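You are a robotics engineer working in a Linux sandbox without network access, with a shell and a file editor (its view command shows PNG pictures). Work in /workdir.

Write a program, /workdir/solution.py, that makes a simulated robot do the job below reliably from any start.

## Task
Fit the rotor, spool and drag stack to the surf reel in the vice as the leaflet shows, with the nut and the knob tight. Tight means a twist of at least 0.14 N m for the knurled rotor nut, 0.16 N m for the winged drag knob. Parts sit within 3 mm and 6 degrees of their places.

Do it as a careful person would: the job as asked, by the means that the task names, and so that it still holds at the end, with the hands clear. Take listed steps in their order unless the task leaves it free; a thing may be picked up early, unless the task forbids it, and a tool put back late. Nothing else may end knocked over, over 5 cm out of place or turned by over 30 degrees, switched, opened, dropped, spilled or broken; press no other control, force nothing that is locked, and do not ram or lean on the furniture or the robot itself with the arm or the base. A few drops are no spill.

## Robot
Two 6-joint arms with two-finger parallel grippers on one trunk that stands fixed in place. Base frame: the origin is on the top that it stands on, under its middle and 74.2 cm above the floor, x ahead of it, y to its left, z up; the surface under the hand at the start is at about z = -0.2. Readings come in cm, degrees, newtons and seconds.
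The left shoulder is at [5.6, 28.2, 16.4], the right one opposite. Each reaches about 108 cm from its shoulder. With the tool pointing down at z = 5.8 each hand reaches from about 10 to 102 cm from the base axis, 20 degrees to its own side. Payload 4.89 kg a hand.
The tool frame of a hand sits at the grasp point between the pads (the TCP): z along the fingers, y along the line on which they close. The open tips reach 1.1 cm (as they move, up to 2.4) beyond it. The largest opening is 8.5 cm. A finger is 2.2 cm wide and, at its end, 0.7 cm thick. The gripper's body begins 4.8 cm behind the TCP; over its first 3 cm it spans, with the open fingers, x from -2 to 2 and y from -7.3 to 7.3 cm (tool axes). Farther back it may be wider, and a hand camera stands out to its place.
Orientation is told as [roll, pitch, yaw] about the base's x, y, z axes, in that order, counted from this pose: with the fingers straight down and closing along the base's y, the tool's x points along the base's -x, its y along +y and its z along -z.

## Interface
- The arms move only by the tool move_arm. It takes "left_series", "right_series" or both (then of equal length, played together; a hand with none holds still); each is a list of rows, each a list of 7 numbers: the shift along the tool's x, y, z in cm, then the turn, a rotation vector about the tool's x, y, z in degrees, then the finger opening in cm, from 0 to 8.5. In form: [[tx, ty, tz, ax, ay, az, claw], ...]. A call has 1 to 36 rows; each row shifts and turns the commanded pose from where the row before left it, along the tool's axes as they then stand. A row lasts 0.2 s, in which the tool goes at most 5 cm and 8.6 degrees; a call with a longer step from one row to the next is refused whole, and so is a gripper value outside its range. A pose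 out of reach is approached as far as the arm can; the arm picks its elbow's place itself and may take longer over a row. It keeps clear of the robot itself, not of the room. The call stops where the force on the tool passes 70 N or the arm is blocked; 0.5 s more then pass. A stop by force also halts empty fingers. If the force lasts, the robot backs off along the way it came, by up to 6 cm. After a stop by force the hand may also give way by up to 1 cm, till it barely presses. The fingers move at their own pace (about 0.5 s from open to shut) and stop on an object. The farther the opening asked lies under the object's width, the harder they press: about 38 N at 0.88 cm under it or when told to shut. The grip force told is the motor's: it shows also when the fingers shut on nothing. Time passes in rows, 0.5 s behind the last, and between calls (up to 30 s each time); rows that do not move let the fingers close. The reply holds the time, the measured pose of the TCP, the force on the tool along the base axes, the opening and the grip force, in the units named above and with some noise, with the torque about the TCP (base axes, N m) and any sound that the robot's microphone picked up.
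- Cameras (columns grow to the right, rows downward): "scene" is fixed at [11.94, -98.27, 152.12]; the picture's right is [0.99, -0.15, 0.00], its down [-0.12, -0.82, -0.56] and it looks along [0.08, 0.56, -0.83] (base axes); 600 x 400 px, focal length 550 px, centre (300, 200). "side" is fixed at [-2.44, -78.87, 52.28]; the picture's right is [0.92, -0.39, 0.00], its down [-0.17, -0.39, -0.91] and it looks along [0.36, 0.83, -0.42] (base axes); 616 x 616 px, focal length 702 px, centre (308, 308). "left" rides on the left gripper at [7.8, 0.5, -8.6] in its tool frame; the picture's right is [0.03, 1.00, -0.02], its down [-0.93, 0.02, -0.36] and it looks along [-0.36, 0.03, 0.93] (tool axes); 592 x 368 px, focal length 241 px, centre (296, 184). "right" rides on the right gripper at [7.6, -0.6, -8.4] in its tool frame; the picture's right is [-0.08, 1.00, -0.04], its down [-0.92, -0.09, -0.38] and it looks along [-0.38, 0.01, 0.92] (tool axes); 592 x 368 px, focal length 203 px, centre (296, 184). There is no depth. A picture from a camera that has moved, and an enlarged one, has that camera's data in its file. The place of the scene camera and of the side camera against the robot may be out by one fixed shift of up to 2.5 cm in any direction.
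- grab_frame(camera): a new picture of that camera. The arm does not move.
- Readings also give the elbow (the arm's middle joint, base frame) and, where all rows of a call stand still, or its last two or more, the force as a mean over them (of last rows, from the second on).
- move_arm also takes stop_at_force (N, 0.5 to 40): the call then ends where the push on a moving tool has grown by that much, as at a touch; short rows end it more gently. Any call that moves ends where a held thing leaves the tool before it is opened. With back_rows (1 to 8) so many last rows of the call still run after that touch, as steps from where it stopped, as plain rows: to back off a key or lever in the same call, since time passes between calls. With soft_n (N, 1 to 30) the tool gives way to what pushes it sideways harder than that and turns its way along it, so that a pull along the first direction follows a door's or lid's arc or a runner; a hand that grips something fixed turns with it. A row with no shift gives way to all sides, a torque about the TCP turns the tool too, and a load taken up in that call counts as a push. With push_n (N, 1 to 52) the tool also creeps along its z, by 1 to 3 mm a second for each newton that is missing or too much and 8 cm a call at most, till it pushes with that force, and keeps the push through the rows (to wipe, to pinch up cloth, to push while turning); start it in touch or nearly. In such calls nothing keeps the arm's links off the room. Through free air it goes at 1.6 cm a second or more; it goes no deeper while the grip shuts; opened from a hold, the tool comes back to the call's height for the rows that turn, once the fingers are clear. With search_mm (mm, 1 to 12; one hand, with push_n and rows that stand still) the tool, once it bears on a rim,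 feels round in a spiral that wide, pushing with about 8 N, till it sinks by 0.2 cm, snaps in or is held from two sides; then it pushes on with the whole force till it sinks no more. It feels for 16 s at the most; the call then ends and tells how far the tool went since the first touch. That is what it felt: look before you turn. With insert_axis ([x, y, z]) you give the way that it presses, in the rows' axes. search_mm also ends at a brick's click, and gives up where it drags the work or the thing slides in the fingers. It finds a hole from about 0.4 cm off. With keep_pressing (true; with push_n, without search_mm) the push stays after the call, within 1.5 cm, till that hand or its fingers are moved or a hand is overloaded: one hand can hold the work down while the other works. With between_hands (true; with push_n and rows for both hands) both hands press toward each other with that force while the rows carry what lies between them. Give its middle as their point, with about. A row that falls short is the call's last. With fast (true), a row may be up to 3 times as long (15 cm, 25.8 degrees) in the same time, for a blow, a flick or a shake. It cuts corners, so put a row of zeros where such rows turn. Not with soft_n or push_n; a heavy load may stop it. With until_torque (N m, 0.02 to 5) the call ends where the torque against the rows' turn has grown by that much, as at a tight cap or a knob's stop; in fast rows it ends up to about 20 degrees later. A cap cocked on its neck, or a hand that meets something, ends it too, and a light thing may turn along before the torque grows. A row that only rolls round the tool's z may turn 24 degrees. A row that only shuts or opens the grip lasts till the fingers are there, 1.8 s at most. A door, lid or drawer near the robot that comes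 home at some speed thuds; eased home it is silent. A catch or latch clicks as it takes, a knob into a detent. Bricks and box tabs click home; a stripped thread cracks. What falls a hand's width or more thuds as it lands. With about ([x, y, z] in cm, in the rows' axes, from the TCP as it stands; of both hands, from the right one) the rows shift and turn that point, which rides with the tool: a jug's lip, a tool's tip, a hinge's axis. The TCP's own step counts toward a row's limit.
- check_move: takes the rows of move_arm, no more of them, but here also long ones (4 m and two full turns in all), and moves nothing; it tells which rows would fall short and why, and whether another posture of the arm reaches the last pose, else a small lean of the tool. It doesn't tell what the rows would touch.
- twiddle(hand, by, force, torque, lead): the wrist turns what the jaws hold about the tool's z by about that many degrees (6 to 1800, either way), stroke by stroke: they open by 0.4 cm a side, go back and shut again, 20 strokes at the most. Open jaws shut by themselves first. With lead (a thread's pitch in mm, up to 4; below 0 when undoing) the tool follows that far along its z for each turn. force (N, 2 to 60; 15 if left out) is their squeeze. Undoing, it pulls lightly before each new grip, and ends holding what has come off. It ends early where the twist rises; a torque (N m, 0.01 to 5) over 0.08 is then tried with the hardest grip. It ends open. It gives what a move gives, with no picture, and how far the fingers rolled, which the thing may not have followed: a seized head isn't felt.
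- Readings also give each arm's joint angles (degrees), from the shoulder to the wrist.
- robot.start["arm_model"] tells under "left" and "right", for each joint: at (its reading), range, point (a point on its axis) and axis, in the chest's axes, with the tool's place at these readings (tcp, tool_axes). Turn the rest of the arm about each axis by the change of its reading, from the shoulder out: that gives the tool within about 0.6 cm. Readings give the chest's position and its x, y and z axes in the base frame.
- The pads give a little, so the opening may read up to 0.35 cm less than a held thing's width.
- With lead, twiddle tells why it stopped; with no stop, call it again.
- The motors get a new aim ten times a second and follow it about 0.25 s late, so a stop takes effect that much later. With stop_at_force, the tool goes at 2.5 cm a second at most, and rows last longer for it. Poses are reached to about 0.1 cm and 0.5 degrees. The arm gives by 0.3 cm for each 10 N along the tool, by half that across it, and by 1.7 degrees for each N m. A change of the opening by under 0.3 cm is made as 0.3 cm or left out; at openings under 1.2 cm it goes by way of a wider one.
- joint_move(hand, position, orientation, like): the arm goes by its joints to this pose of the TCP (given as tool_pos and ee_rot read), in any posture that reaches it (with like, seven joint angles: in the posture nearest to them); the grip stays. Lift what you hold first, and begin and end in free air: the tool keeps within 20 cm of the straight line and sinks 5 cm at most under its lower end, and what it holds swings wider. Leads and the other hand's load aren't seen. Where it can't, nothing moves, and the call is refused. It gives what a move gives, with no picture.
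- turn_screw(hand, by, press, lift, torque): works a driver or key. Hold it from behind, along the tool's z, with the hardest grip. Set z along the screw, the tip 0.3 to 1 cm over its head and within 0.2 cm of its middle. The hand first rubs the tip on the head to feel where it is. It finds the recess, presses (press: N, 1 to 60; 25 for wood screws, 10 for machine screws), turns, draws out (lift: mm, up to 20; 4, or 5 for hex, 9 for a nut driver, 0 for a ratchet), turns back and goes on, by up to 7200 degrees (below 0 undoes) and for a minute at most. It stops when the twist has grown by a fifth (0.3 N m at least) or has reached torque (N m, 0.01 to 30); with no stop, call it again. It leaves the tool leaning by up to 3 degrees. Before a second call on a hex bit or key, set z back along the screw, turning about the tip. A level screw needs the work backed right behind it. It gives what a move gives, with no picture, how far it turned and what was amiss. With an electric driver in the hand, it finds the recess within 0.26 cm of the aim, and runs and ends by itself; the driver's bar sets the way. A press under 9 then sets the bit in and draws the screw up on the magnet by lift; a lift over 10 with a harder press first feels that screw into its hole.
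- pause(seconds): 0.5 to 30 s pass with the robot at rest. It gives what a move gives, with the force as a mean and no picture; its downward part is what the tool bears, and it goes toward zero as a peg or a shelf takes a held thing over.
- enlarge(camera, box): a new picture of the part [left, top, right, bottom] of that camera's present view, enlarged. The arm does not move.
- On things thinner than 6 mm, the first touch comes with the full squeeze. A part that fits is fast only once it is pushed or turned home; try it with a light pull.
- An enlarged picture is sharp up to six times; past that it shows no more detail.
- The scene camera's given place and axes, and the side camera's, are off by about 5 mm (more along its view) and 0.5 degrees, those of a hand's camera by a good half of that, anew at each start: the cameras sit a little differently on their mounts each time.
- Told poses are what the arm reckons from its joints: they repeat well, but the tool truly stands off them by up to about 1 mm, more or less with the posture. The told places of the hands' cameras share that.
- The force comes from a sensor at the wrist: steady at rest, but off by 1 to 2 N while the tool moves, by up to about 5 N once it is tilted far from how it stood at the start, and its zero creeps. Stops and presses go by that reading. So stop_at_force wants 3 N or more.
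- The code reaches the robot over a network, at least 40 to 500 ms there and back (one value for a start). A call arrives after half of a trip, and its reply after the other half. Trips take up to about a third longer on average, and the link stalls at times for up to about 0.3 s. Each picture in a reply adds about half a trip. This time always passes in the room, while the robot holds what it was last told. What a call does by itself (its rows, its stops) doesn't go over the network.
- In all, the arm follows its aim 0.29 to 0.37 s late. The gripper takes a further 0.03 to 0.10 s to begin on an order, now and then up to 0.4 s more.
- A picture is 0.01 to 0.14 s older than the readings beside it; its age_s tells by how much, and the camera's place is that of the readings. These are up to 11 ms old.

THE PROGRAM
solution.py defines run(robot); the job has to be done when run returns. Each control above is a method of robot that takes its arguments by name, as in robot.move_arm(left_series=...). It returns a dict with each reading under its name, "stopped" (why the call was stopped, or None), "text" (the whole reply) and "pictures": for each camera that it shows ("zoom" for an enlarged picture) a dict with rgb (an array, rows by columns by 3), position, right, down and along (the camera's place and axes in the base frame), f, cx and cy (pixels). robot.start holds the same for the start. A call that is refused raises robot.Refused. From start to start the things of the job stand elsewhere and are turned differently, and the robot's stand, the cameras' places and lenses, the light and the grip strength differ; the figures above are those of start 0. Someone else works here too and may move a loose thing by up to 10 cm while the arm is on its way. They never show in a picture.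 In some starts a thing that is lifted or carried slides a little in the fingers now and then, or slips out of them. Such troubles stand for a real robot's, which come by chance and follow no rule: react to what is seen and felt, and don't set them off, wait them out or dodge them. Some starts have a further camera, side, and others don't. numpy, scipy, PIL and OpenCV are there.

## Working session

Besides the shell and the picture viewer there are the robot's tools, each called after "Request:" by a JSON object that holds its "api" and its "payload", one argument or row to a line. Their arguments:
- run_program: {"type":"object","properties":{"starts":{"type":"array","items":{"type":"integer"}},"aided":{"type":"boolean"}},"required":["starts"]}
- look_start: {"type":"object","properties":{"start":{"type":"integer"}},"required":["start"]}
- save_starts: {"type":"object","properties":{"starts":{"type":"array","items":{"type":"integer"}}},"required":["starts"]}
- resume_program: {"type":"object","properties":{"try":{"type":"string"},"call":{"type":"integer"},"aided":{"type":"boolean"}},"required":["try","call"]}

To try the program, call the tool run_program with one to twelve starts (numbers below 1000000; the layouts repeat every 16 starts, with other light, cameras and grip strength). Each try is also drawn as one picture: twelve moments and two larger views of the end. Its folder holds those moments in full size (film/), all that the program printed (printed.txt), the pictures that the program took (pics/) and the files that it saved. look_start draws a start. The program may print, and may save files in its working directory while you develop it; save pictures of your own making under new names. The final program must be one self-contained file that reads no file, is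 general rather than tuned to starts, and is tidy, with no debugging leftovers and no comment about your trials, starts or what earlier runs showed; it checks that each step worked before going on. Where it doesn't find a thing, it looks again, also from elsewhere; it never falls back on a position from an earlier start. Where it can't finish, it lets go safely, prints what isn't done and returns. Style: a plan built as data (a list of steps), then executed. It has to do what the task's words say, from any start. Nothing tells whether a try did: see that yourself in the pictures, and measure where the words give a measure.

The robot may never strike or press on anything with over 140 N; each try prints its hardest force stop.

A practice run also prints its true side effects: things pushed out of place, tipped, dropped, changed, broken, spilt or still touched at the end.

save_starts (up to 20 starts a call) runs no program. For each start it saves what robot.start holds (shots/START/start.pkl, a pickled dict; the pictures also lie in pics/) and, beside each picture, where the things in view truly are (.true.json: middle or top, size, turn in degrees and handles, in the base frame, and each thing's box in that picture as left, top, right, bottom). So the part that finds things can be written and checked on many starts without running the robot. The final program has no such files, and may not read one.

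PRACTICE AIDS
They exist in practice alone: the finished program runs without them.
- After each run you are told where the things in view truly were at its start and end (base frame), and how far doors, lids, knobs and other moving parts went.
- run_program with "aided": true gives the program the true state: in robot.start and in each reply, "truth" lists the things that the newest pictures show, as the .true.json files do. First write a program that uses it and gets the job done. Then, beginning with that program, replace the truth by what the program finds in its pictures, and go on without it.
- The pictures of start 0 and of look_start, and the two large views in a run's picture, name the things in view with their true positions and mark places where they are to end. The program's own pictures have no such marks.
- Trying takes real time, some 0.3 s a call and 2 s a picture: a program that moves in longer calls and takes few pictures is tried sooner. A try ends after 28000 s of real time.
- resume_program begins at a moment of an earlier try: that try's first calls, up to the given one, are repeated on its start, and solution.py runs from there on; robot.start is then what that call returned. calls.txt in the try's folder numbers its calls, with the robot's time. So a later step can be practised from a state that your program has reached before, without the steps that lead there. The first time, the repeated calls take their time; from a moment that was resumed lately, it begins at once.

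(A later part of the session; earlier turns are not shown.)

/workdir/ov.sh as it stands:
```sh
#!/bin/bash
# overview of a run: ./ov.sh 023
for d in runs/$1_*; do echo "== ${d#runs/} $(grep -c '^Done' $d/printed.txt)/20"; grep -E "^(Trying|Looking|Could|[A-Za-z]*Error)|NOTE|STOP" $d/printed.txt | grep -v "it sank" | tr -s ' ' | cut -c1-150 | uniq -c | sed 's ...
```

Request:
{"api": "run_program", "payload": {
  "starts": [9,4025,176,177,178,179,180,181,183,184,186,189],
  "aided": true
}}

```text
start 9: the program ran to its end; ended at 1857 s after 930 calls; force stops 0; side effects: none; picture: runs/052_start9/film.png
truly, at the start (base frame, cm): pinion bearing middle [70.4, 16.3, 1.5], turned -15.0 degrees; roller clutch middle [52.0, 16.6, 0.7], turned -88.0 degrees; clutch hood middle [77.6, 2.7, 0.8], turned -153.0 degrees; surf reel rotor middle [84.0, 27.2, 3.6], turned -85.0 degrees; click wheel middle [46.1, 27.4, 0.3], turned 0.0 degrees; surf reel spool middle [92.5, 32.2, 2.1], turned -113.0 degrees; carbon drag disc middle [39.7, 28.3, 1.6], turned -4.0 degrees; steel drag disc middle [41.4, 35.1, 1.6], turned 161.0 degrees; carbon drag disc middle [33.2, 29.9, 1.6], turned -7.0 degrees; bronze drag disc middle [34.9, 36.7, 1.6], turned -179.0 degrees; carbon drag disc middle [26.8, 31.5, 1.6], turned -9.0 degrees; pressure plate middle [28.4, 38.3, 1.8], turned 168.0 degrees; knurled rotor nut middle [57.1, 4.2, 0.6], turned -11.0 degrees; winged drag knob middle [26.3, 0.8, 1.0], turned -87.0 degrees; white parts board middle [33.3, 30.3, 0.9], turned -14.0 degrees; leaflet middle [56.8, 56.8, 13.1], turned -8.0 degrees
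truly, at the end (base frame, cm): pinion bearing middle [55.3, 22.9, 8.9], turned -12.0 degrees; roller clutch middle [55.3, 22.9, 10.1], turned -93.0 degrees; clutch hood middle [55.3, 22.9, 9.8], turned 171.0 degrees; surf reel rotor middle [55.3, 23.7, 12.1], turned -6.0 degrees; click wheel middle [55.2, 22.9, 13.1], turned -112.0 degrees; surf reel spool middle [55.3, 22.9, 13.5], turned -38.0 degrees; carbon drag disc middle [55.2, 22.9, 13.9], turned 6.0 degrees; steel drag disc middle [55.2, 22.9, 14.1], turned -150.0 degrees; carbon drag disc middle [55.3, 22.9, 14.2], turned -19.0 degrees; bronze drag disc middle [55.2, 22.9, 14.4], turned 130.0 degrees; carbon drag disc middle [55.2, 22.9, 14.5], turned 34.0 degrees; pressure plate middle [55.2, 22.9, 14.9], turned -124.0 degrees; knurled rotor nut middle [55.2, 22.9, 12.0], turned -11.0 degrees; winged drag knob middle [55.2, 22.9, 16.4], turned -82.0 degrees

start 4025: the program ran to its end; ended at 1871 s after 894 calls; force stops 0; side effects: none; picture: runs/052_start4025/film.png
truly, at the start (base frame, cm): pinion bearing middle [70.4, 16.3, 1.6], turned -15.0 degrees; roller clutch middle [52.0, 16.6, 0.8], turned -88.0 degrees; clutch hood middle [77.6, 2.7, 1.0], turned -153.0 degrees; surf reel rotor middle [84.0, 27.2, 3.8], turned -85.0 degrees; click wheel middle [46.1, 27.4, 0.4], turned 0.0 degrees; surf reel spool middle [92.5, 32.2, 2.2], turned -113.0 degrees; carbon drag disc middle [39.7, 28.3, 1.7], turned -4.0 degrees; steel drag disc middle [41.4, 35.1, 1.7], turned 161.0 degrees; carbon drag disc middle [33.2, 29.9, 1.7], turned -7.0 degrees; bronze drag disc middle [34.9, 36.7, 1.7], turned -179.0 degrees; carbon drag disc middle [26.8, 31.5, 1.7], turned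 -9.0 degrees; pressure plate middle [28.4, 38.3, 1.9], turned 168.0 degrees; knurled rotor nut middle [57.1, 4.2, 0.7], turned -11.0 degrees; winged drag knob middle [26.3, 0.8, 1.2], turned -87.0 degrees; white parts board middle [33.3, 30.3, 1.0], turned -14.0 degrees; leaflet middle [55.8, 56.5, 13.3], turned -8.0 degrees
truly, at the end (base frame, cm): pinion bearing middle [55.2, 22.9, 9.0], turned -23.0 degrees; roller clutch middle [55.2, 22.9, 10.2], turned -79.0 degrees; clutch hood middle [55.3, 22.9, 10.0], turned -163.0 degrees; surf reel rotor middle [55.3, 23.7, 12.2], turned -8.0 degrees; click wheel middle [55.3, 22.9, 13.2], turned -102.0 degrees; surf reel spool middle [55.3, 22.9, 13.7], turned -38.0 degrees; carbon drag disc middle [55.3, 22.9, 14.1], turned 20.0 degrees; carbon drag disc middle [55.3, 22.9, 14.7], turned -146.0 degrees; bronze drag disc middle [55.3, 22.9, 14.6], turned 115.0 degrees; carbon drag disc middle [55.3, 22.9, 14.4], turned 2.0 degrees; pressure plate middle [55.2, 22.9, 15.1], turned -147.0 degrees; knurled rotor nut middle [55.2, 22.9, 12.1], turned 14.0 degrees; winged drag knob middle [55.2, 22.9, 16.6], turned -82.0 degrees

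start 176: the program ran to its end; ended at 56 s after 34 calls; force stops 0; side effects: none; picture: runs/052_start176/film.png
truly, at the start (base frame, cm): pinion bearing middle [17.7, 38.8, 1.1], turned -33.0 degrees; roller clutch middle [27.2, 46.0, 0.7], turned -152.0 degrees; clutch hood middle [31.7, 13.0, 0.8], turned -1.0 degrees; surf reel rotor middle [33.2, 32.5, 3.6], turned 160.0 degrees; click wheel middle [37.8, 60.2, 0.3], turned 13.0 degrees; surf reel spool middle [19.3, 29.5, 2.9], turned -43.0 degrees; carbon drag disc middle [23.8, 63.4, 1.6], turned -92.0 degrees; steel drag disc middle [22.2, 69.8, 1.6], turned 109.0 degrees; carbon drag disc middle [29.1, 71.4, 1.6], turned -87.0 degrees; bronze drag disc middle [20.8, 76.5, 1.6], turned 98.0 degrees; carbon drag disc middle [30.6, 65.0, 1.6], turned 118.0 degrees; pressure plate middle [27.6, 78.0, 1.8], turned -63.0 degrees; knurled rotor nut middle [20.6, 45.0, 0.6], turned 18.0 degrees; winged drag knob middle [31.0, 88.6, 1.1], turned -111.0 degrees; leaflet middle [58.0, -14.0, 13.2], turned -83.0 degrees; white parts board middle [22.6, 70.0, 0.9], turned -77.0 degrees
truly, at the end (base frame, cm): pinion bearing middle [17.7, 38.8, 1.1], turned -33.0 degrees; roller clutch middle [27.2, 46.0, 0.7], turned -152.0 degrees; clutch hood middle [31.7, 13.0, 0.8], turned -1.0 degrees; surf reel rotor middle [33.2, 32.5, 3.6], turned 160.0 degrees; click wheel middle [37.8, 60.2, 0.3], turned 13.0 degrees; surf reel spool middle [19.3, 29.5, 2.9], turned -43.0 degrees; carbon drag disc middle [23.8, 63.4, 1.6], turned -92.0 degrees; steel drag disc middle [22.2, 69.8, 1.6], turned 109.0 degrees; carbon drag disc middle [29.1, 71.4, 1.6], turned -87.0 degrees; bronze drag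 disc middle [20.8, 76.5, 1.6], turned 98.0 degrees; carbon drag disc middle [30.6, 65.0, 1.6], turned 118.0 degrees; pressure plate middle [27.6, 78.0, 1.8], turned -63.0 degrees; knurled rotor nut middle [20.6, 45.0, 0.6], turned 18.0 degrees; winged drag knob middle [31.0, 88.6, 1.1], turned -111.0 degrees

start 177: the program ran to its end; ended at 1106 s after 642 calls; force stops 0; side effects: none; picture: runs/052_start177/film.png
truly, at the start (base frame, cm): pinion bearing middle [28.6, -11.8, 0.6], turned 169.0 degrees; roller clutch middle [23.0, -36.3, 0.2], turned 136.0 degrees; clutch hood middle [35.4, -7.0, 0.8], turned -9.0 degrees; surf reel rotor middle [23.7, 3.4, 2.3], turned -34.0 degrees; click wheel middle [13.4, -7.9, -0.2], turned 175.0 degrees; surf reel spool middle [46.2, -25.3, 2.3], turned -121.0 degrees; carbon drag disc middle [36.6, 16.6, 1.1], turned 124.0 degrees; steel drag disc middle [41.3, 25.1, 1.1], turned 79.0 degrees; carbon drag disc middle [43.3, 18.6, 1.1], turned -77.0 degrees; bronze drag disc middle [34.7, 23.1, 1.1], turned 114.0 degrees; carbon drag disc middle [32.7, 29.5, 1.1], turned -50.0 degrees; pressure plate middle [39.4, 31.5, 1.3], turned 94.0 degrees; knurled rotor nut middle [49.5, -6.9, 0.1], turned -120.0 degrees; winged drag knob middle [6.5, 21.1, 0.5], turned 138.0 degrees; leaflet middle [62.0, -0.8, 12.6], turned -84.0 degrees; white parts board middle [36.1, -19.2, 0.2], turned -75.0 degrees
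truly, at the end (base frame, cm): pinion bearing middle [31.5, 0.0, 8.4], turned 176.0 degrees; roller clutch middle [31.5, 0.1, 9.6], turned 142.0 degrees; clutch hood middle [31.5, 0.0, 9.3], turned 14.0 degrees; surf reel rotor middle [32.2, 0.2, 11.6], turned -83.0 degrees; click wheel middle [31.5, 0.0, 12.6], turned 162.0 degrees; surf reel spool middle [31.5, 0.1, 13.0], turned -114.0 degrees; carbon drag disc middle [31.5, 0.0, 14.0], turned 118.0 degrees; steel drag disc middle [31.5, 0.0, 13.6], turned 40.0 degrees; carbon drag disc middle [31.4, 0.0, 13.7], turned -128.0 degrees; bronze drag disc middle [31.5, 0.1, 13.9], turned 133.0 degrees; carbon drag disc middle [31.4, 0.1, 13.4], turned -138.0 degrees; pressure plate middle [31.5, 0.0, 14.4], turned 5.0 degrees; knurled rotor nut middle [31.5, 0.0, 11.5], turned -91.0 degrees; winged drag knob middle [31.5, 0.0, 15.9], turned 144.0 degrees

start 178: the program ran to its end; ended at 1192 s after 642 calls; force stops 0; side effects: none; picture: runs/052_start178/film.png
truly, at the start (base frame, cm): pinion bearing middle [25.8, -5.8, 1.0], turned 103.0 degrees; roller clutch middle [24.9, 9.6, 0.6], turned 35.0 degrees; clutch hood middle [29.1, -25.6, 1.5], turned 103.0 degrees; surf reel rotor middle [40.7, -8.0, 3.5], turned -22.0 degrees; click wheel middle [21.7, 4.0, 0.2], turned 96.0 degrees; surf reel spool middle [7.9, -24.7, 1.9], turned -102.0 degrees; carbon drag disc middle [32.7, 16.5, 1.5], turned 96.0 degrees; steel drag disc middle [39.4, 23.4, 1.5], turned 93.0 degrees; carbon drag disc middle [32.4, 23.2, 1.5], turned -100.0 degrees; bronze drag disc middle [32.1, 29.9, 1.5], turned -94.0 degrees; carbon drag disc middle [39.7, 16.7, 1.5], turned 88.0 degrees; pressure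 plate middle [39.2, 30.1, 1.7], turned 109.0 degrees; knurled rotor nut middle [13.1, -7.1, 0.5], turned 125.0 degrees; winged drag knob middle [31.7, 44.0, 0.9], turned 141.0 degrees; leaflet middle [57.2, 9.9, 13.0], turned -90.0 degrees; white parts board middle [32.5, -16.5, 0.6], turned -96.0 degrees
truly, at the end (base frame, cm): pinion bearing middle [26.6, 4.3, 8.8], turned 92.0 degrees; roller clutch middle [26.5, 4.3, 10.0], turned 51.0 degrees; clutch hood middle [26.5, 4.3, 9.7], turned 115.0 degrees; surf reel rotor middle [27.3, 4.4, 12.0], turned -87.0 degrees; click wheel middle [26.5, 4.3, 13.0], turned -20.0 degrees; surf reel spool middle [26.6, 4.3, 13.4], turned -38.0 degrees; carbon drag disc middle [26.6, 4.3, 14.1], turned -51.0 degrees; steel drag disc middle [26.6, 4.2, 14.0], turned -50.0 degrees; carbon drag disc middle [26.5, 4.3, 13.8], turned -37.0 degrees; bronze drag disc middle [26.5, 4.3, 14.3], turned -94.0 degrees; carbon drag disc middle [26.5, 4.3, 14.4], turned 104.0 degrees; pressure plate middle [26.5, 4.3, 14.8], turned 51.0 degrees; knurled rotor nut middle [26.6, 4.3, 11.9], turned -114.0 degrees; winged drag knob middle [26.6, 4.3, 16.3], turned 147.0 degrees

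start 179: the program ran to its end; ended at 1135 s after 448 calls; force stops 0; side effects: none; picture: runs/052_start179/film.png
truly, at the start (base frame, cm): pinion bearing middle [25.9, -11.1, 0.7], turned -91.0 degrees; roller clutch middle [40.3, -39.0, -0.1], turned -4.0 degrees; clutch hood middle [30.5, -35.4, 0.1], turned -11.0 degrees; surf reel rotor middle [15.0, -20.9, 2.1], turned 0.0 degrees; click wheel middle [47.9, 35.0, -0.5], turned 94.0 degrees; surf reel spool middle [18.8, -1.8, 1.3], turned 171.0 degrees; carbon drag disc middle [32.1, 14.3, 0.8], turned -72.0 degrees; steel drag disc middle [31.6, 20.8, 0.8], turned 86.0 degrees; carbon drag disc middle [38.5, 21.5, 0.8], turned -97.0 degrees; bronze drag disc middle [31.0, 27.6, 0.8], turned 82.0 degrees; carbon drag disc middle [39.2, 14.8, 0.8], turned 99.0 degrees; pressure plate middle [38.0, 28.2, 1.0], turned 86.0 degrees; knurled rotor nut middle [15.9, 5.3, -0.2], turned -37.0 degrees; winged drag knob middle [57.3, 24.6, 0.3], turned -77.0 degrees; leaflet middle [60.6, -8.5, 12.4], turned -80.0 degrees; white parts board middle [33.1, -19.0, -0.1], turned -91.0 degrees
truly, at the end (base frame, cm): pinion bearing middle [31.8, -1.2, 8.1], turned -95.0 degrees; roller clutch middle [31.8, -1.2, 9.3], turned 0.0 degrees; clutch hood middle [31.9, -1.2, 9.1], turned -19.0 degrees; surf reel rotor middle [27.5, -13.7, 3.3], turned -159.0 degrees; click wheel middle [47.9, 35.0, -0.5], turned 94.0 degrees; surf reel spool middle [18.8, -1.8, 1.3], turned 171.0 degrees; carbon drag disc middle [32.1, 14.3, 0.8], turned -72.0 degrees; steel drag disc middle [31.6, 20.8, 0.8], turned 86.0 degrees; carbon drag disc middle [38.5, 21.5, 0.8], turned -97.0 degrees; bronze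 drag disc middle [31.0, 27.6, 0.8], turned 82.0 degrees; carbon drag disc middle [39.2, 14.8, 0.8], turned 99.0 degrees; pressure plate middle [38.0, 28.2, 1.0], turned 86.0 degrees; knurled rotor nut middle [15.9, 5.3, -0.2], turned -37.0 degrees; winged drag knob middle [57.3, 24.6, 0.3], turned -77.0 degrees

start 180: the program ran to its end; ended at 1213 s after 655 calls; force stops 0; side effects: none; picture: runs/052_start180/film.png
truly, at the start (base frame, cm): pinion bearing middle [25.7, -15.7, 0.7], turned 153.0 degrees; roller clutch middle [15.1, -2.7, 0.3], turned -168.0 degrees; clutch hood middle [47.2, -26.9, 0.4], turned 70.0 degrees; surf reel rotor middle [43.7, -15.7, 2.7], turned -74.0 degrees; click wheel middle [45.3, 0.2, -0.1], turned 178.0 degrees; surf reel spool middle [30.3, -33.8, 2.5], turned 97.0 degrees; carbon drag disc middle [24.0, 14.6, 1.2], turned 74.0 degrees; steel drag disc middle [24.4, 27.9, 1.2], turned 81.0 degrees; carbon drag disc middle [31.2, 21.1, 1.2], turned -91.0 degrees; bronze drag disc middle [24.2, 21.3, 1.2], turned -93.0 degrees; carbon drag disc middle [31.0, 14.3, 1.2], turned 85.0 degrees; pressure plate middle [31.4, 27.9, 1.4], turned -82.0 degrees; knurled rotor nut middle [44.8, 5.8, 0.2], turned -128.0 degrees; winged drag knob middle [21.9, 0.7, 0.7], turned 31.0 degrees; leaflet middle [59.6, 2.8, 12.8], turned -92.0 degrees
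truly, at the end (base frame, cm): pinion bearing middle [29.7, -5.2, 8.5], turned 160.0 degrees; roller clutch middle [29.7, -5.2, 9.7], turned -170.0 degrees; clutch hood middle [29.7, -5.2, 9.4], turned 69.0 degrees; surf reel rotor middle [30.5, -5.3, 11.7], turned -92.0 degrees; click wheel middle [29.7, -5.2, 12.7], turned 159.0 degrees; surf reel spool middle [29.7, -5.2, 13.1], turned -3.0 degrees; carbon drag disc middle [29.7, -5.2, 14.2], turned 73.0 degrees; steel drag disc middle [29.7, -5.2, 13.7], turned 91.0 degrees; carbon drag disc middle [29.7, -5.2, 13.6], turned -48.0 degrees; bronze drag disc middle [29.7, -5.2, 14.0], turned -66.0 degrees; carbon drag disc middle [29.7, -5.2, 13.9], turned 144.0 degrees; pressure plate middle [29.7, -5.2, 14.6], turned 27.0 degrees; knurled rotor nut middle [29.7, -5.2, 11.6], turned -154.0 degrees; winged drag knob middle [29.7, -5.2, 16.1], turned 35.0 degrees

start 181: the program ran to its end; ended at 1410 s after 684 calls; force stops 0; side effects: none; picture: runs/052_start181/film.png
truly, at the start (base frame, cm): pinion bearing middle [22.6, 14.8, 0.6], turned -94.0 degrees; roller clutch middle [44.5, -9.4, -0.2], turned 143.0 degrees; clutch hood middle [38.8, -0.9, 0.8], turned 151.0 degrees; surf reel rotor middle [9.4, 20.8, 1.9], turned 60.0 degrees; click wheel middle [15.0, 30.9, -0.6], turned -125.0 degrees; surf reel spool middle [28.5, -1.5, 2.0], turned -120.0 degrees; carbon drag disc middle [39.0, 41.7, 0.7], turned -83.0 degrees; steel drag disc middle [37.7, 48.3, 0.7], turned 96.0 degrees; carbon drag disc middle [30.9, 46.9, 0.7], turned -79.0 degrees; bronze drag disc middle [32.0, 40.4, 0.7], turned -60.0 degrees; carbon drag disc middle [29.6, 53.5, 0.7], turned 92.0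 degrees; pressure plate middle [36.4, 54.9, 0.9], turned 106.0 degrees; knurled rotor nut middle [29.0, 60.9, -0.3], turned 129.0 degrees; winged drag knob middle [21.7, 23.7, 0.2], turned 164.0 degrees; white parts board middle [29.4, 6.5, -0.2], turned -94.0 degrees; leaflet middle [54.3, 24.0, 12.3], turned -91.0 degrees
truly, at the end (base frame, cm): clutch hood middle [27.8, 25.3, 9.0], turned 161.0 degrees; surf reel rotor middle [28.6, 25.3, 11.2], turned -93.0 degrees; click wheel middle [27.8, 25.3, 12.2], turned -177.0 degrees; surf reel spool middle [27.9, 25.3, 12.6], turned 153.0 degrees; carbon drag disc middle [27.8, 25.3, 13.7], turned -84.0 degrees; carbon drag disc middle [27.8, 25.3, 13.1], turned -66.0 degrees; bronze drag disc middle [27.8, 25.3, 13.5], turned -43.0 degrees; carbon drag disc middle [27.9, 25.3, 13.4], turned 105.0 degrees; pressure plate middle [27.8, 25.3, 14.1], turned 103.0 degrees; knurled rotor nut middle [27.8, 25.3, 11.1], turned 121.0 degrees; winged drag knob middle [27.8, 25.3, 15.6], turned -165.0 degrees

start 183: the program ran to its end; ended at 1088 s after 642 calls; force stops 1, the hardest at 70 N; side effects: none; picture: runs/052_start183/film.png
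truly, at the start (base frame, cm): pinion bearing middle [21.6, -4.5, 1.5], turned -104.0 degrees; roller clutch middle [27.3, -22.3, 1.5], turned 163.0 degrees; clutch hood middle [26.5, -17.9, 1.6], turned 68.0 degrees; surf reel rotor middle [39.2, -13.1, 3.4], turned 36.0 degrees; click wheel middle [15.3, 7.2, 0.3], turned 41.0 degrees; surf reel spool middle [27.4, -10.8, 2.8], turned 134.0 degrees; carbon drag disc middle [42.7, 18.3, 1.6], turned 103.0 degrees; steel drag disc middle [33.7, 30.4, 1.6], turned 89.0 degrees; carbon drag disc middle [35.9, 17.1, 1.6], turned 88.0 degrees; bronze drag disc middle [41.6, 24.9, 1.6], turned -54.0 degrees; carbon drag disc middle [34.7, 23.8, 1.6], turned 120.0 degrees; pressure plate middle [40.5, 31.5, 1.8], turned -90.0 degrees; knurled rotor nut middle [27.9, 14.6, 1.4], turned 84.0 degrees; winged drag knob middle [7.6, 15.8, 1.0], turned 166.0 degrees; white parts board middle [35.0, 23.8, 0.8], turned -81.0 degrees; leaflet middle [59.7, 3.1, 13.1], turned -82.0 degrees
truly, at the end (base frame, cm): pinion bearing middle [29.7, 1.0, 8.9], turned -137.0 degrees; roller clutch middle [29.7, 1.0, 10.1], turned 172.0 degrees; clutch hood middle [29.7, 1.1, 9.8], turned 70.0 degrees; surf reel rotor middle [30.5, 1.1, 12.1], turned -84.0 degrees; click wheel middle [29.7, 1.0, 13.1], turned 28.0 degrees; surf reel spool middle [29.7, 1.0, 13.5], turned 48.0 degrees; carbon drag disc middle [29.7, 1.0, 14.2], turned -37.0 degrees; steel drag disc middle [29.7, 1.0, 14.1], turned 8.0 degrees; carbon drag disc middle [29.7, 1.0, 14.5], turned 96.0 degrees; bronze drag disc middle [29.7, 1.0, 14.4], turned -64.0 degrees; carbon drag disc middle [29.7, 1.0, 13.9], turned 107.0 degrees; pressure plate middle [29.7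, 1.0, 14.9], turned -108.0 degrees; knurled rotor nut middle [29.7, 1.0, 12.0], turned 121.0 degrees; winged drag knob middle [29.7, 1.0, 16.4], turned 174.0 degrees

start 184: the program ran to its end; ended at 1502 s after 774 calls; force stops 0; side effects: none; picture: runs/052_start184/film.png
truly, at the start (base frame, cm): pinion bearing middle [33.7, -6.4, 0.8], turned 53.0 degrees; roller clutch middle [13.9, -0.7, 0.3], turned 101.0 degrees; clutch hood middle [39.0, -7.2, 1.3], turned -157.0 degrees; surf reel rotor middle [16.8, -19.3, 2.5], turned -152.0 degrees; click wheel middle [35.8, 7.4, 0.5], turned -15.0 degrees; surf reel spool middle [29.4, -26.8, 2.2], turned 14.0 degrees; carbon drag disc middle [30.2, 13.8, 1.2], turned -65.0 degrees; steel drag disc middle [29.5, 20.4, 1.2], turned -62.0 degrees; carbon drag disc middle [37.1, 14.5, 1.2], turned 103.0 degrees; bronze drag disc middle [36.6, 21.1, 1.2], turned -81.0 degrees; carbon drag disc middle [28.9, 27.2, 1.2], turned -90.0 degrees; pressure plate middle [35.8, 27.8, 1.5], turned -110.0 degrees; knurled rotor nut middle [24.2, 0.5, 0.3], turned -137.0 degrees; winged drag knob middle [22.3, 41.0, 0.7], turned -124.0 degrees; leaflet middle [60.3, 3.5, 12.8], turned -77.0 degrees; white parts board middle [39.2, -15.7, 0.4], turned -93.0 degrees
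truly, at the end (base frame, cm): pinion bearing middle [28.9, 0.8, 8.6], turned 16.0 degrees; roller clutch middle [28.9, 0.9, 9.7], turned 101.0 degrees; clutch hood middle [29.0, 0.9, 9.5], turned -152.0 degrees; surf reel rotor middle [29.7, 0.9, 11.7], turned -83.0 degrees; click wheel middle [29.0, 0.8, 12.7], turned -158.0 degrees; surf reel spool middle [28.9, 0.8, 13.2], turned 139.0 degrees; carbon drag disc middle [29.0, 0.8, 13.9], turned 79.0 degrees; steel drag disc middle [28.9, 0.8, 13.8], turned 61.0 degrees; carbon drag disc middle [29.0, 0.8, 14.2], turned 4.0 degrees; bronze drag disc middle [29.0, 0.8, 14.1], turned 34.0 degrees; carbon drag disc middle [28.9, 0.8, 13.6], turned 157.0 degrees; pressure plate middle [29.0, 0.9, 14.6], turned 176.0 degrees; knurled rotor nut middle [28.9, 0.8, 11.6], turned -78.0 degrees; winged drag knob middle [28.9, 0.8, 16.1], turned -133.0 degrees

start 186: the program ran to its end; ended at 1286 s after 654 calls; force stops 0; side effects: none; picture: runs/052_start186/film.png
truly, at the start (base frame, cm): pinion bearing middle [23.1, -12.7, 0.2], turned 178.0 degrees; roller clutch middle [21.9, 0.6, -0.2], turned 17.0 degrees; clutch hood middle [6.6, -14.6, 0.0], turned -29.0 degrees; surf reel rotor middle [9.6, 13.0, 1.9], turned -131.0 degrees; click wheel middle [35.6, 12.9, -0.6], turned -83.0 degrees; surf reel spool middle [41.8, -20.4, 2.0], turned 96.0 degrees; carbon drag disc middle [26.5, 35.7, 0.7], turned 107.0 degrees; steel drag disc middle [28.5, 22.5, 0.7], turned 80.0 degrees; carbon drag disc middle [35.5, 23.5, 0.7], turned 93.0 degrees; bronze drag disc middle [27.5, 29.1, 0.7], turned -76.0 degrees; carbon drag disc middle [34.5, 30.1, 0.7], turned 121.0 degrees; pressure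 plate middle [33.5, 36.8, 0.9], turned 89.0 degrees; knurled rotor nut middle [14.9, 1.3, -0.3], turned 109.0 degrees; winged drag knob middle [11.7, 24.0, 0.2], turned -92.0 degrees; leaflet middle [56.9, 9.3, 12.3], turned -85.0 degrees; white parts board middle [27.9, 29.1, 0.0], turned -81.0 degrees
truly, at the end (base frame, cm): pinion bearing middle [27.1, 5.0, 8.0], turned -179.0 degrees; roller clutch middle [27.1, 5.0, 9.2], turned 20.0 degrees; clutch hood middle [27.1, 5.0, 9.0], turned -40.0 degrees; surf reel rotor middle [27.9, 5.0, 11.2], turned -87.0 degrees; click wheel middle [27.1, 4.9, 12.2], turned -123.0 degrees; surf reel spool middle [27.1, 5.0, 12.6], turned 168.0 degrees; carbon drag disc middle [27.0, 4.9, 13.1], turned 98.0 degrees; steel drag disc middle [27.1, 4.9, 13.2], turned -143.0 degrees; carbon drag disc middle [27.0, 4.9, 13.4], turned -113.0 degrees; bronze drag disc middle [27.0, 4.9, 13.5], turned -8.0 degrees; carbon drag disc middle [27.1, 4.9, 13.7], turned 153.0 degrees; pressure plate middle [27.1, 4.9, 14.1], turned -45.0 degrees; knurled rotor nut middle [27.1, 4.9, 11.1], turned 100.0 degrees; winged drag knob middle [27.1, 4.9, 15.6], turned -83.0 degrees

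start 189: the program ran to its end; ended at 1660 s after 802 calls; force stops 0; side effects: none; picture: runs/052_start189/film.png
truly, at the start (base frame, cm): pinion bearing middle [28.7, 20.1, 1.2], turned -95.0 degrees; roller clutch middle [50.5, 25.5, 0.9], turned 70.0 degrees; clutch hood middle [34.0, 2.8, 1.3], turned 13.0 degrees; surf reel rotor middle [48.4, 12.1, 2.8], turned -113.0 degrees; click wheel middle [38.1, 42.1, 0.0], turned -158.0 degrees; surf reel spool middle [10.2, 14.9, 1.8], turned 53.0 degrees; carbon drag disc middle [45.3, 49.2, 1.3], turned 98.0 degrees; steel drag disc middle [37.8, 62.3, 1.3], turned -74.0 degrees; carbon drag disc middle [38.1, 55.7, 1.3], turned -100.0 degrees; bronze drag disc middle [38.2, 48.9, 1.3], turned -78.0 degrees; carbon drag disc middle [45.1, 55.9, 1.3], turned 81.0 degrees; pressure plate middle [44.8, 62.6, 1.5], turned -79.0 degrees; knurled rotor nut middle [54.4, 47.1, 0.3], turned -82.0 degrees; winged drag knob middle [52.5, 39.3, 0.7], turned -125.0 degrees; white parts board middle [35.3, 11.6, 0.4], turned -95.0 degrees; worn brown gear middle [39.5, -17.8, 0.3], turned -88.0 degrees
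truly, at the end (base frame, cm): pinion bearing middle [36.8, 32.4, 8.6], turned -131.0 degrees; roller clutch middle [36.8, 32.4, 9.8], turned 49.0 degrees; clutch hood middle [36.8, 32.4, 9.5], turned 14.0 degrees; surf reel rotor middle [37.5, 32.2, 11.8], turned -103.0 degrees; click wheel middle [36.8, 32.4, 12.8], turned 179.0 degrees; surf reel spool middle [36.8, 32.4, 13.2], turned 14.0 degrees; carbon drag disc middle [36.8, 32.4, 14.3], turned 98.0 degrees; steel drag disc middle [36.8, 32.4, 13.8], turned -38.0 degrees; carbon drag disc middle [36.8, 32.4, 14.0], turned -42.0 degrees; bronze drag disc middle [36.8, 32.4, 14.1], turned -76.0 degrees; carbon drag disc middle [36.8, 32.4, 13.7], turned 134.0 degrees; pressure plate middle [36.8, 32.4, 14.6], turned -28.0 degrees; knurled rotor nut middle [36.8, 32.4, 11.7], turned 164.0 degrees; winged drag knob middle [36.8, 32.4, 16.2], turned -125.0 degrees
```

```bash
cd /workdir; ls; ls src; wc -l src/*
```

```text
base.py
build.sh
cal0.py
carve.npy
dbg.py
e1.py
e2.py
e3.py
e4.py
ed.py
insp.pkl
kin0.py
lg.py
lib.py
lib_old.py
m.png
meas1.py
meas2.py
meas3.py
meas4.py
mkfinal.py
mkres.py
mont.py
mv.py
off.py
old
ortho.py
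ov.sh
pics
pr.py
prof.py
reels.pkl
runs
shots
sm.py
solution.py
src
st.py
start0
sv.py
t1.py
t10.py
t11.py
t12.py
t13.py
t14.py
t15.py
t16.py
t17.py
t18.py
t19.py
t2.py
t20.py
t21.py
t22.py
t23.py
t24.py
t25.py
t26.py
t27.py
t28.py
t29.py
t3.py
t30.py
t31.py
t32.py
t33.py
t34.py
t35.py
t36.py
t37.py
t38.py
t39.py
t4.py
t40.py
t41.py
t42.py
t43.py
t44.py
t45.py
t46.py
t47.py
t48.py
t49.py
t5.py
t50.py
t51.py
t52.py
t53.py
t54.py
t55.py
t56.py
t57.py
t58.py
t59.py
t6.py
t60.py
t7.py
t8.py
t9.py
tab.py
tab2.py
tru.py
tune.py
tune2.py
v1.py
v2.py
x10.py
x11.py
x12.py
x13.py
x14.py
x15.py
x16.py
x5.py
x6.py
x7.py
x8.py
x9.py
x_am4.py
x_common.py
x_resume.py
x_trace.py
a_geometry.py
b1_shapes.py
b2_parts.py
c_vision.py
d_bench.py
e_arm.py
f_pilot.py
g_job.py
h_plan.py
   112 src/a_geometry.py
    77 src/b1_shapes.py
   310 src/b2_parts.py
   325 src/c_vision.py
   158 src/d_bench.py
   240 src/e_arm.py
   189 src/f_pilot.py
   678 src/g_job.py
    96 src/h_plan.py
  2185 total
```

```bash
cd /workdir; ./ov.sh 052 | grep -v "STOP.*arm was blocked;" | cut -c1-260
```

```text
== 052_start176 1/20
Could not measure the reel: the shaft could not be measured.
== 052_start177 20/20
== 052_start178 20/20
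== 052_start179 6/20
Looking again: the roller clutch has been moved.
 NOTE 172 heard: thud
 STOP 172 stopped in row 13 (right hand): the held thing left the tool; the comm [ 22.14 -18.52 21.96]
Looking again: a part slipped out of the fingers.
Could not fit the surf reel rotor: the surf reel rotor is nowhere to be seen.
== 052_start180 20/20
Looking again: the knurled rotor nut has been moved.
== 052_start181 20/20
Looking again: the surf reel rotor has been moved.
== 052_start183 20/20
== 052_start184 20/20
Trying again: the pressure plate does not go over the shaft.
== 052_start186 20/20
 STOP 352 stopped in row 6 (right hand): the held thing left the tool; the comma [ 40.99 -13.15 15.01]
Looking again: a part slipped out of the fingers.
== 052_start189 20/20
 NOTE 409 heard: thud
 STOP 409 stopped in row 14 (left hand): the held thing left the tool; the comma [21.91 16.51 17.95]
Looking again: a part slipped out of the fingers.
 NOTE 434 heard: thud
 STOP 434 stopped in row 9 (left hand): the held thing left the tool; the comman [34.23 12.81 20.1 ]
Looking again: a part slipped out of the fingers.
== 052_start4025 20/20
 STOP 746 stopped in row 2 (left hand): the arm was blocked (hand on something o [55.92 23.74 18.22]
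== 052_start9 20/20
```

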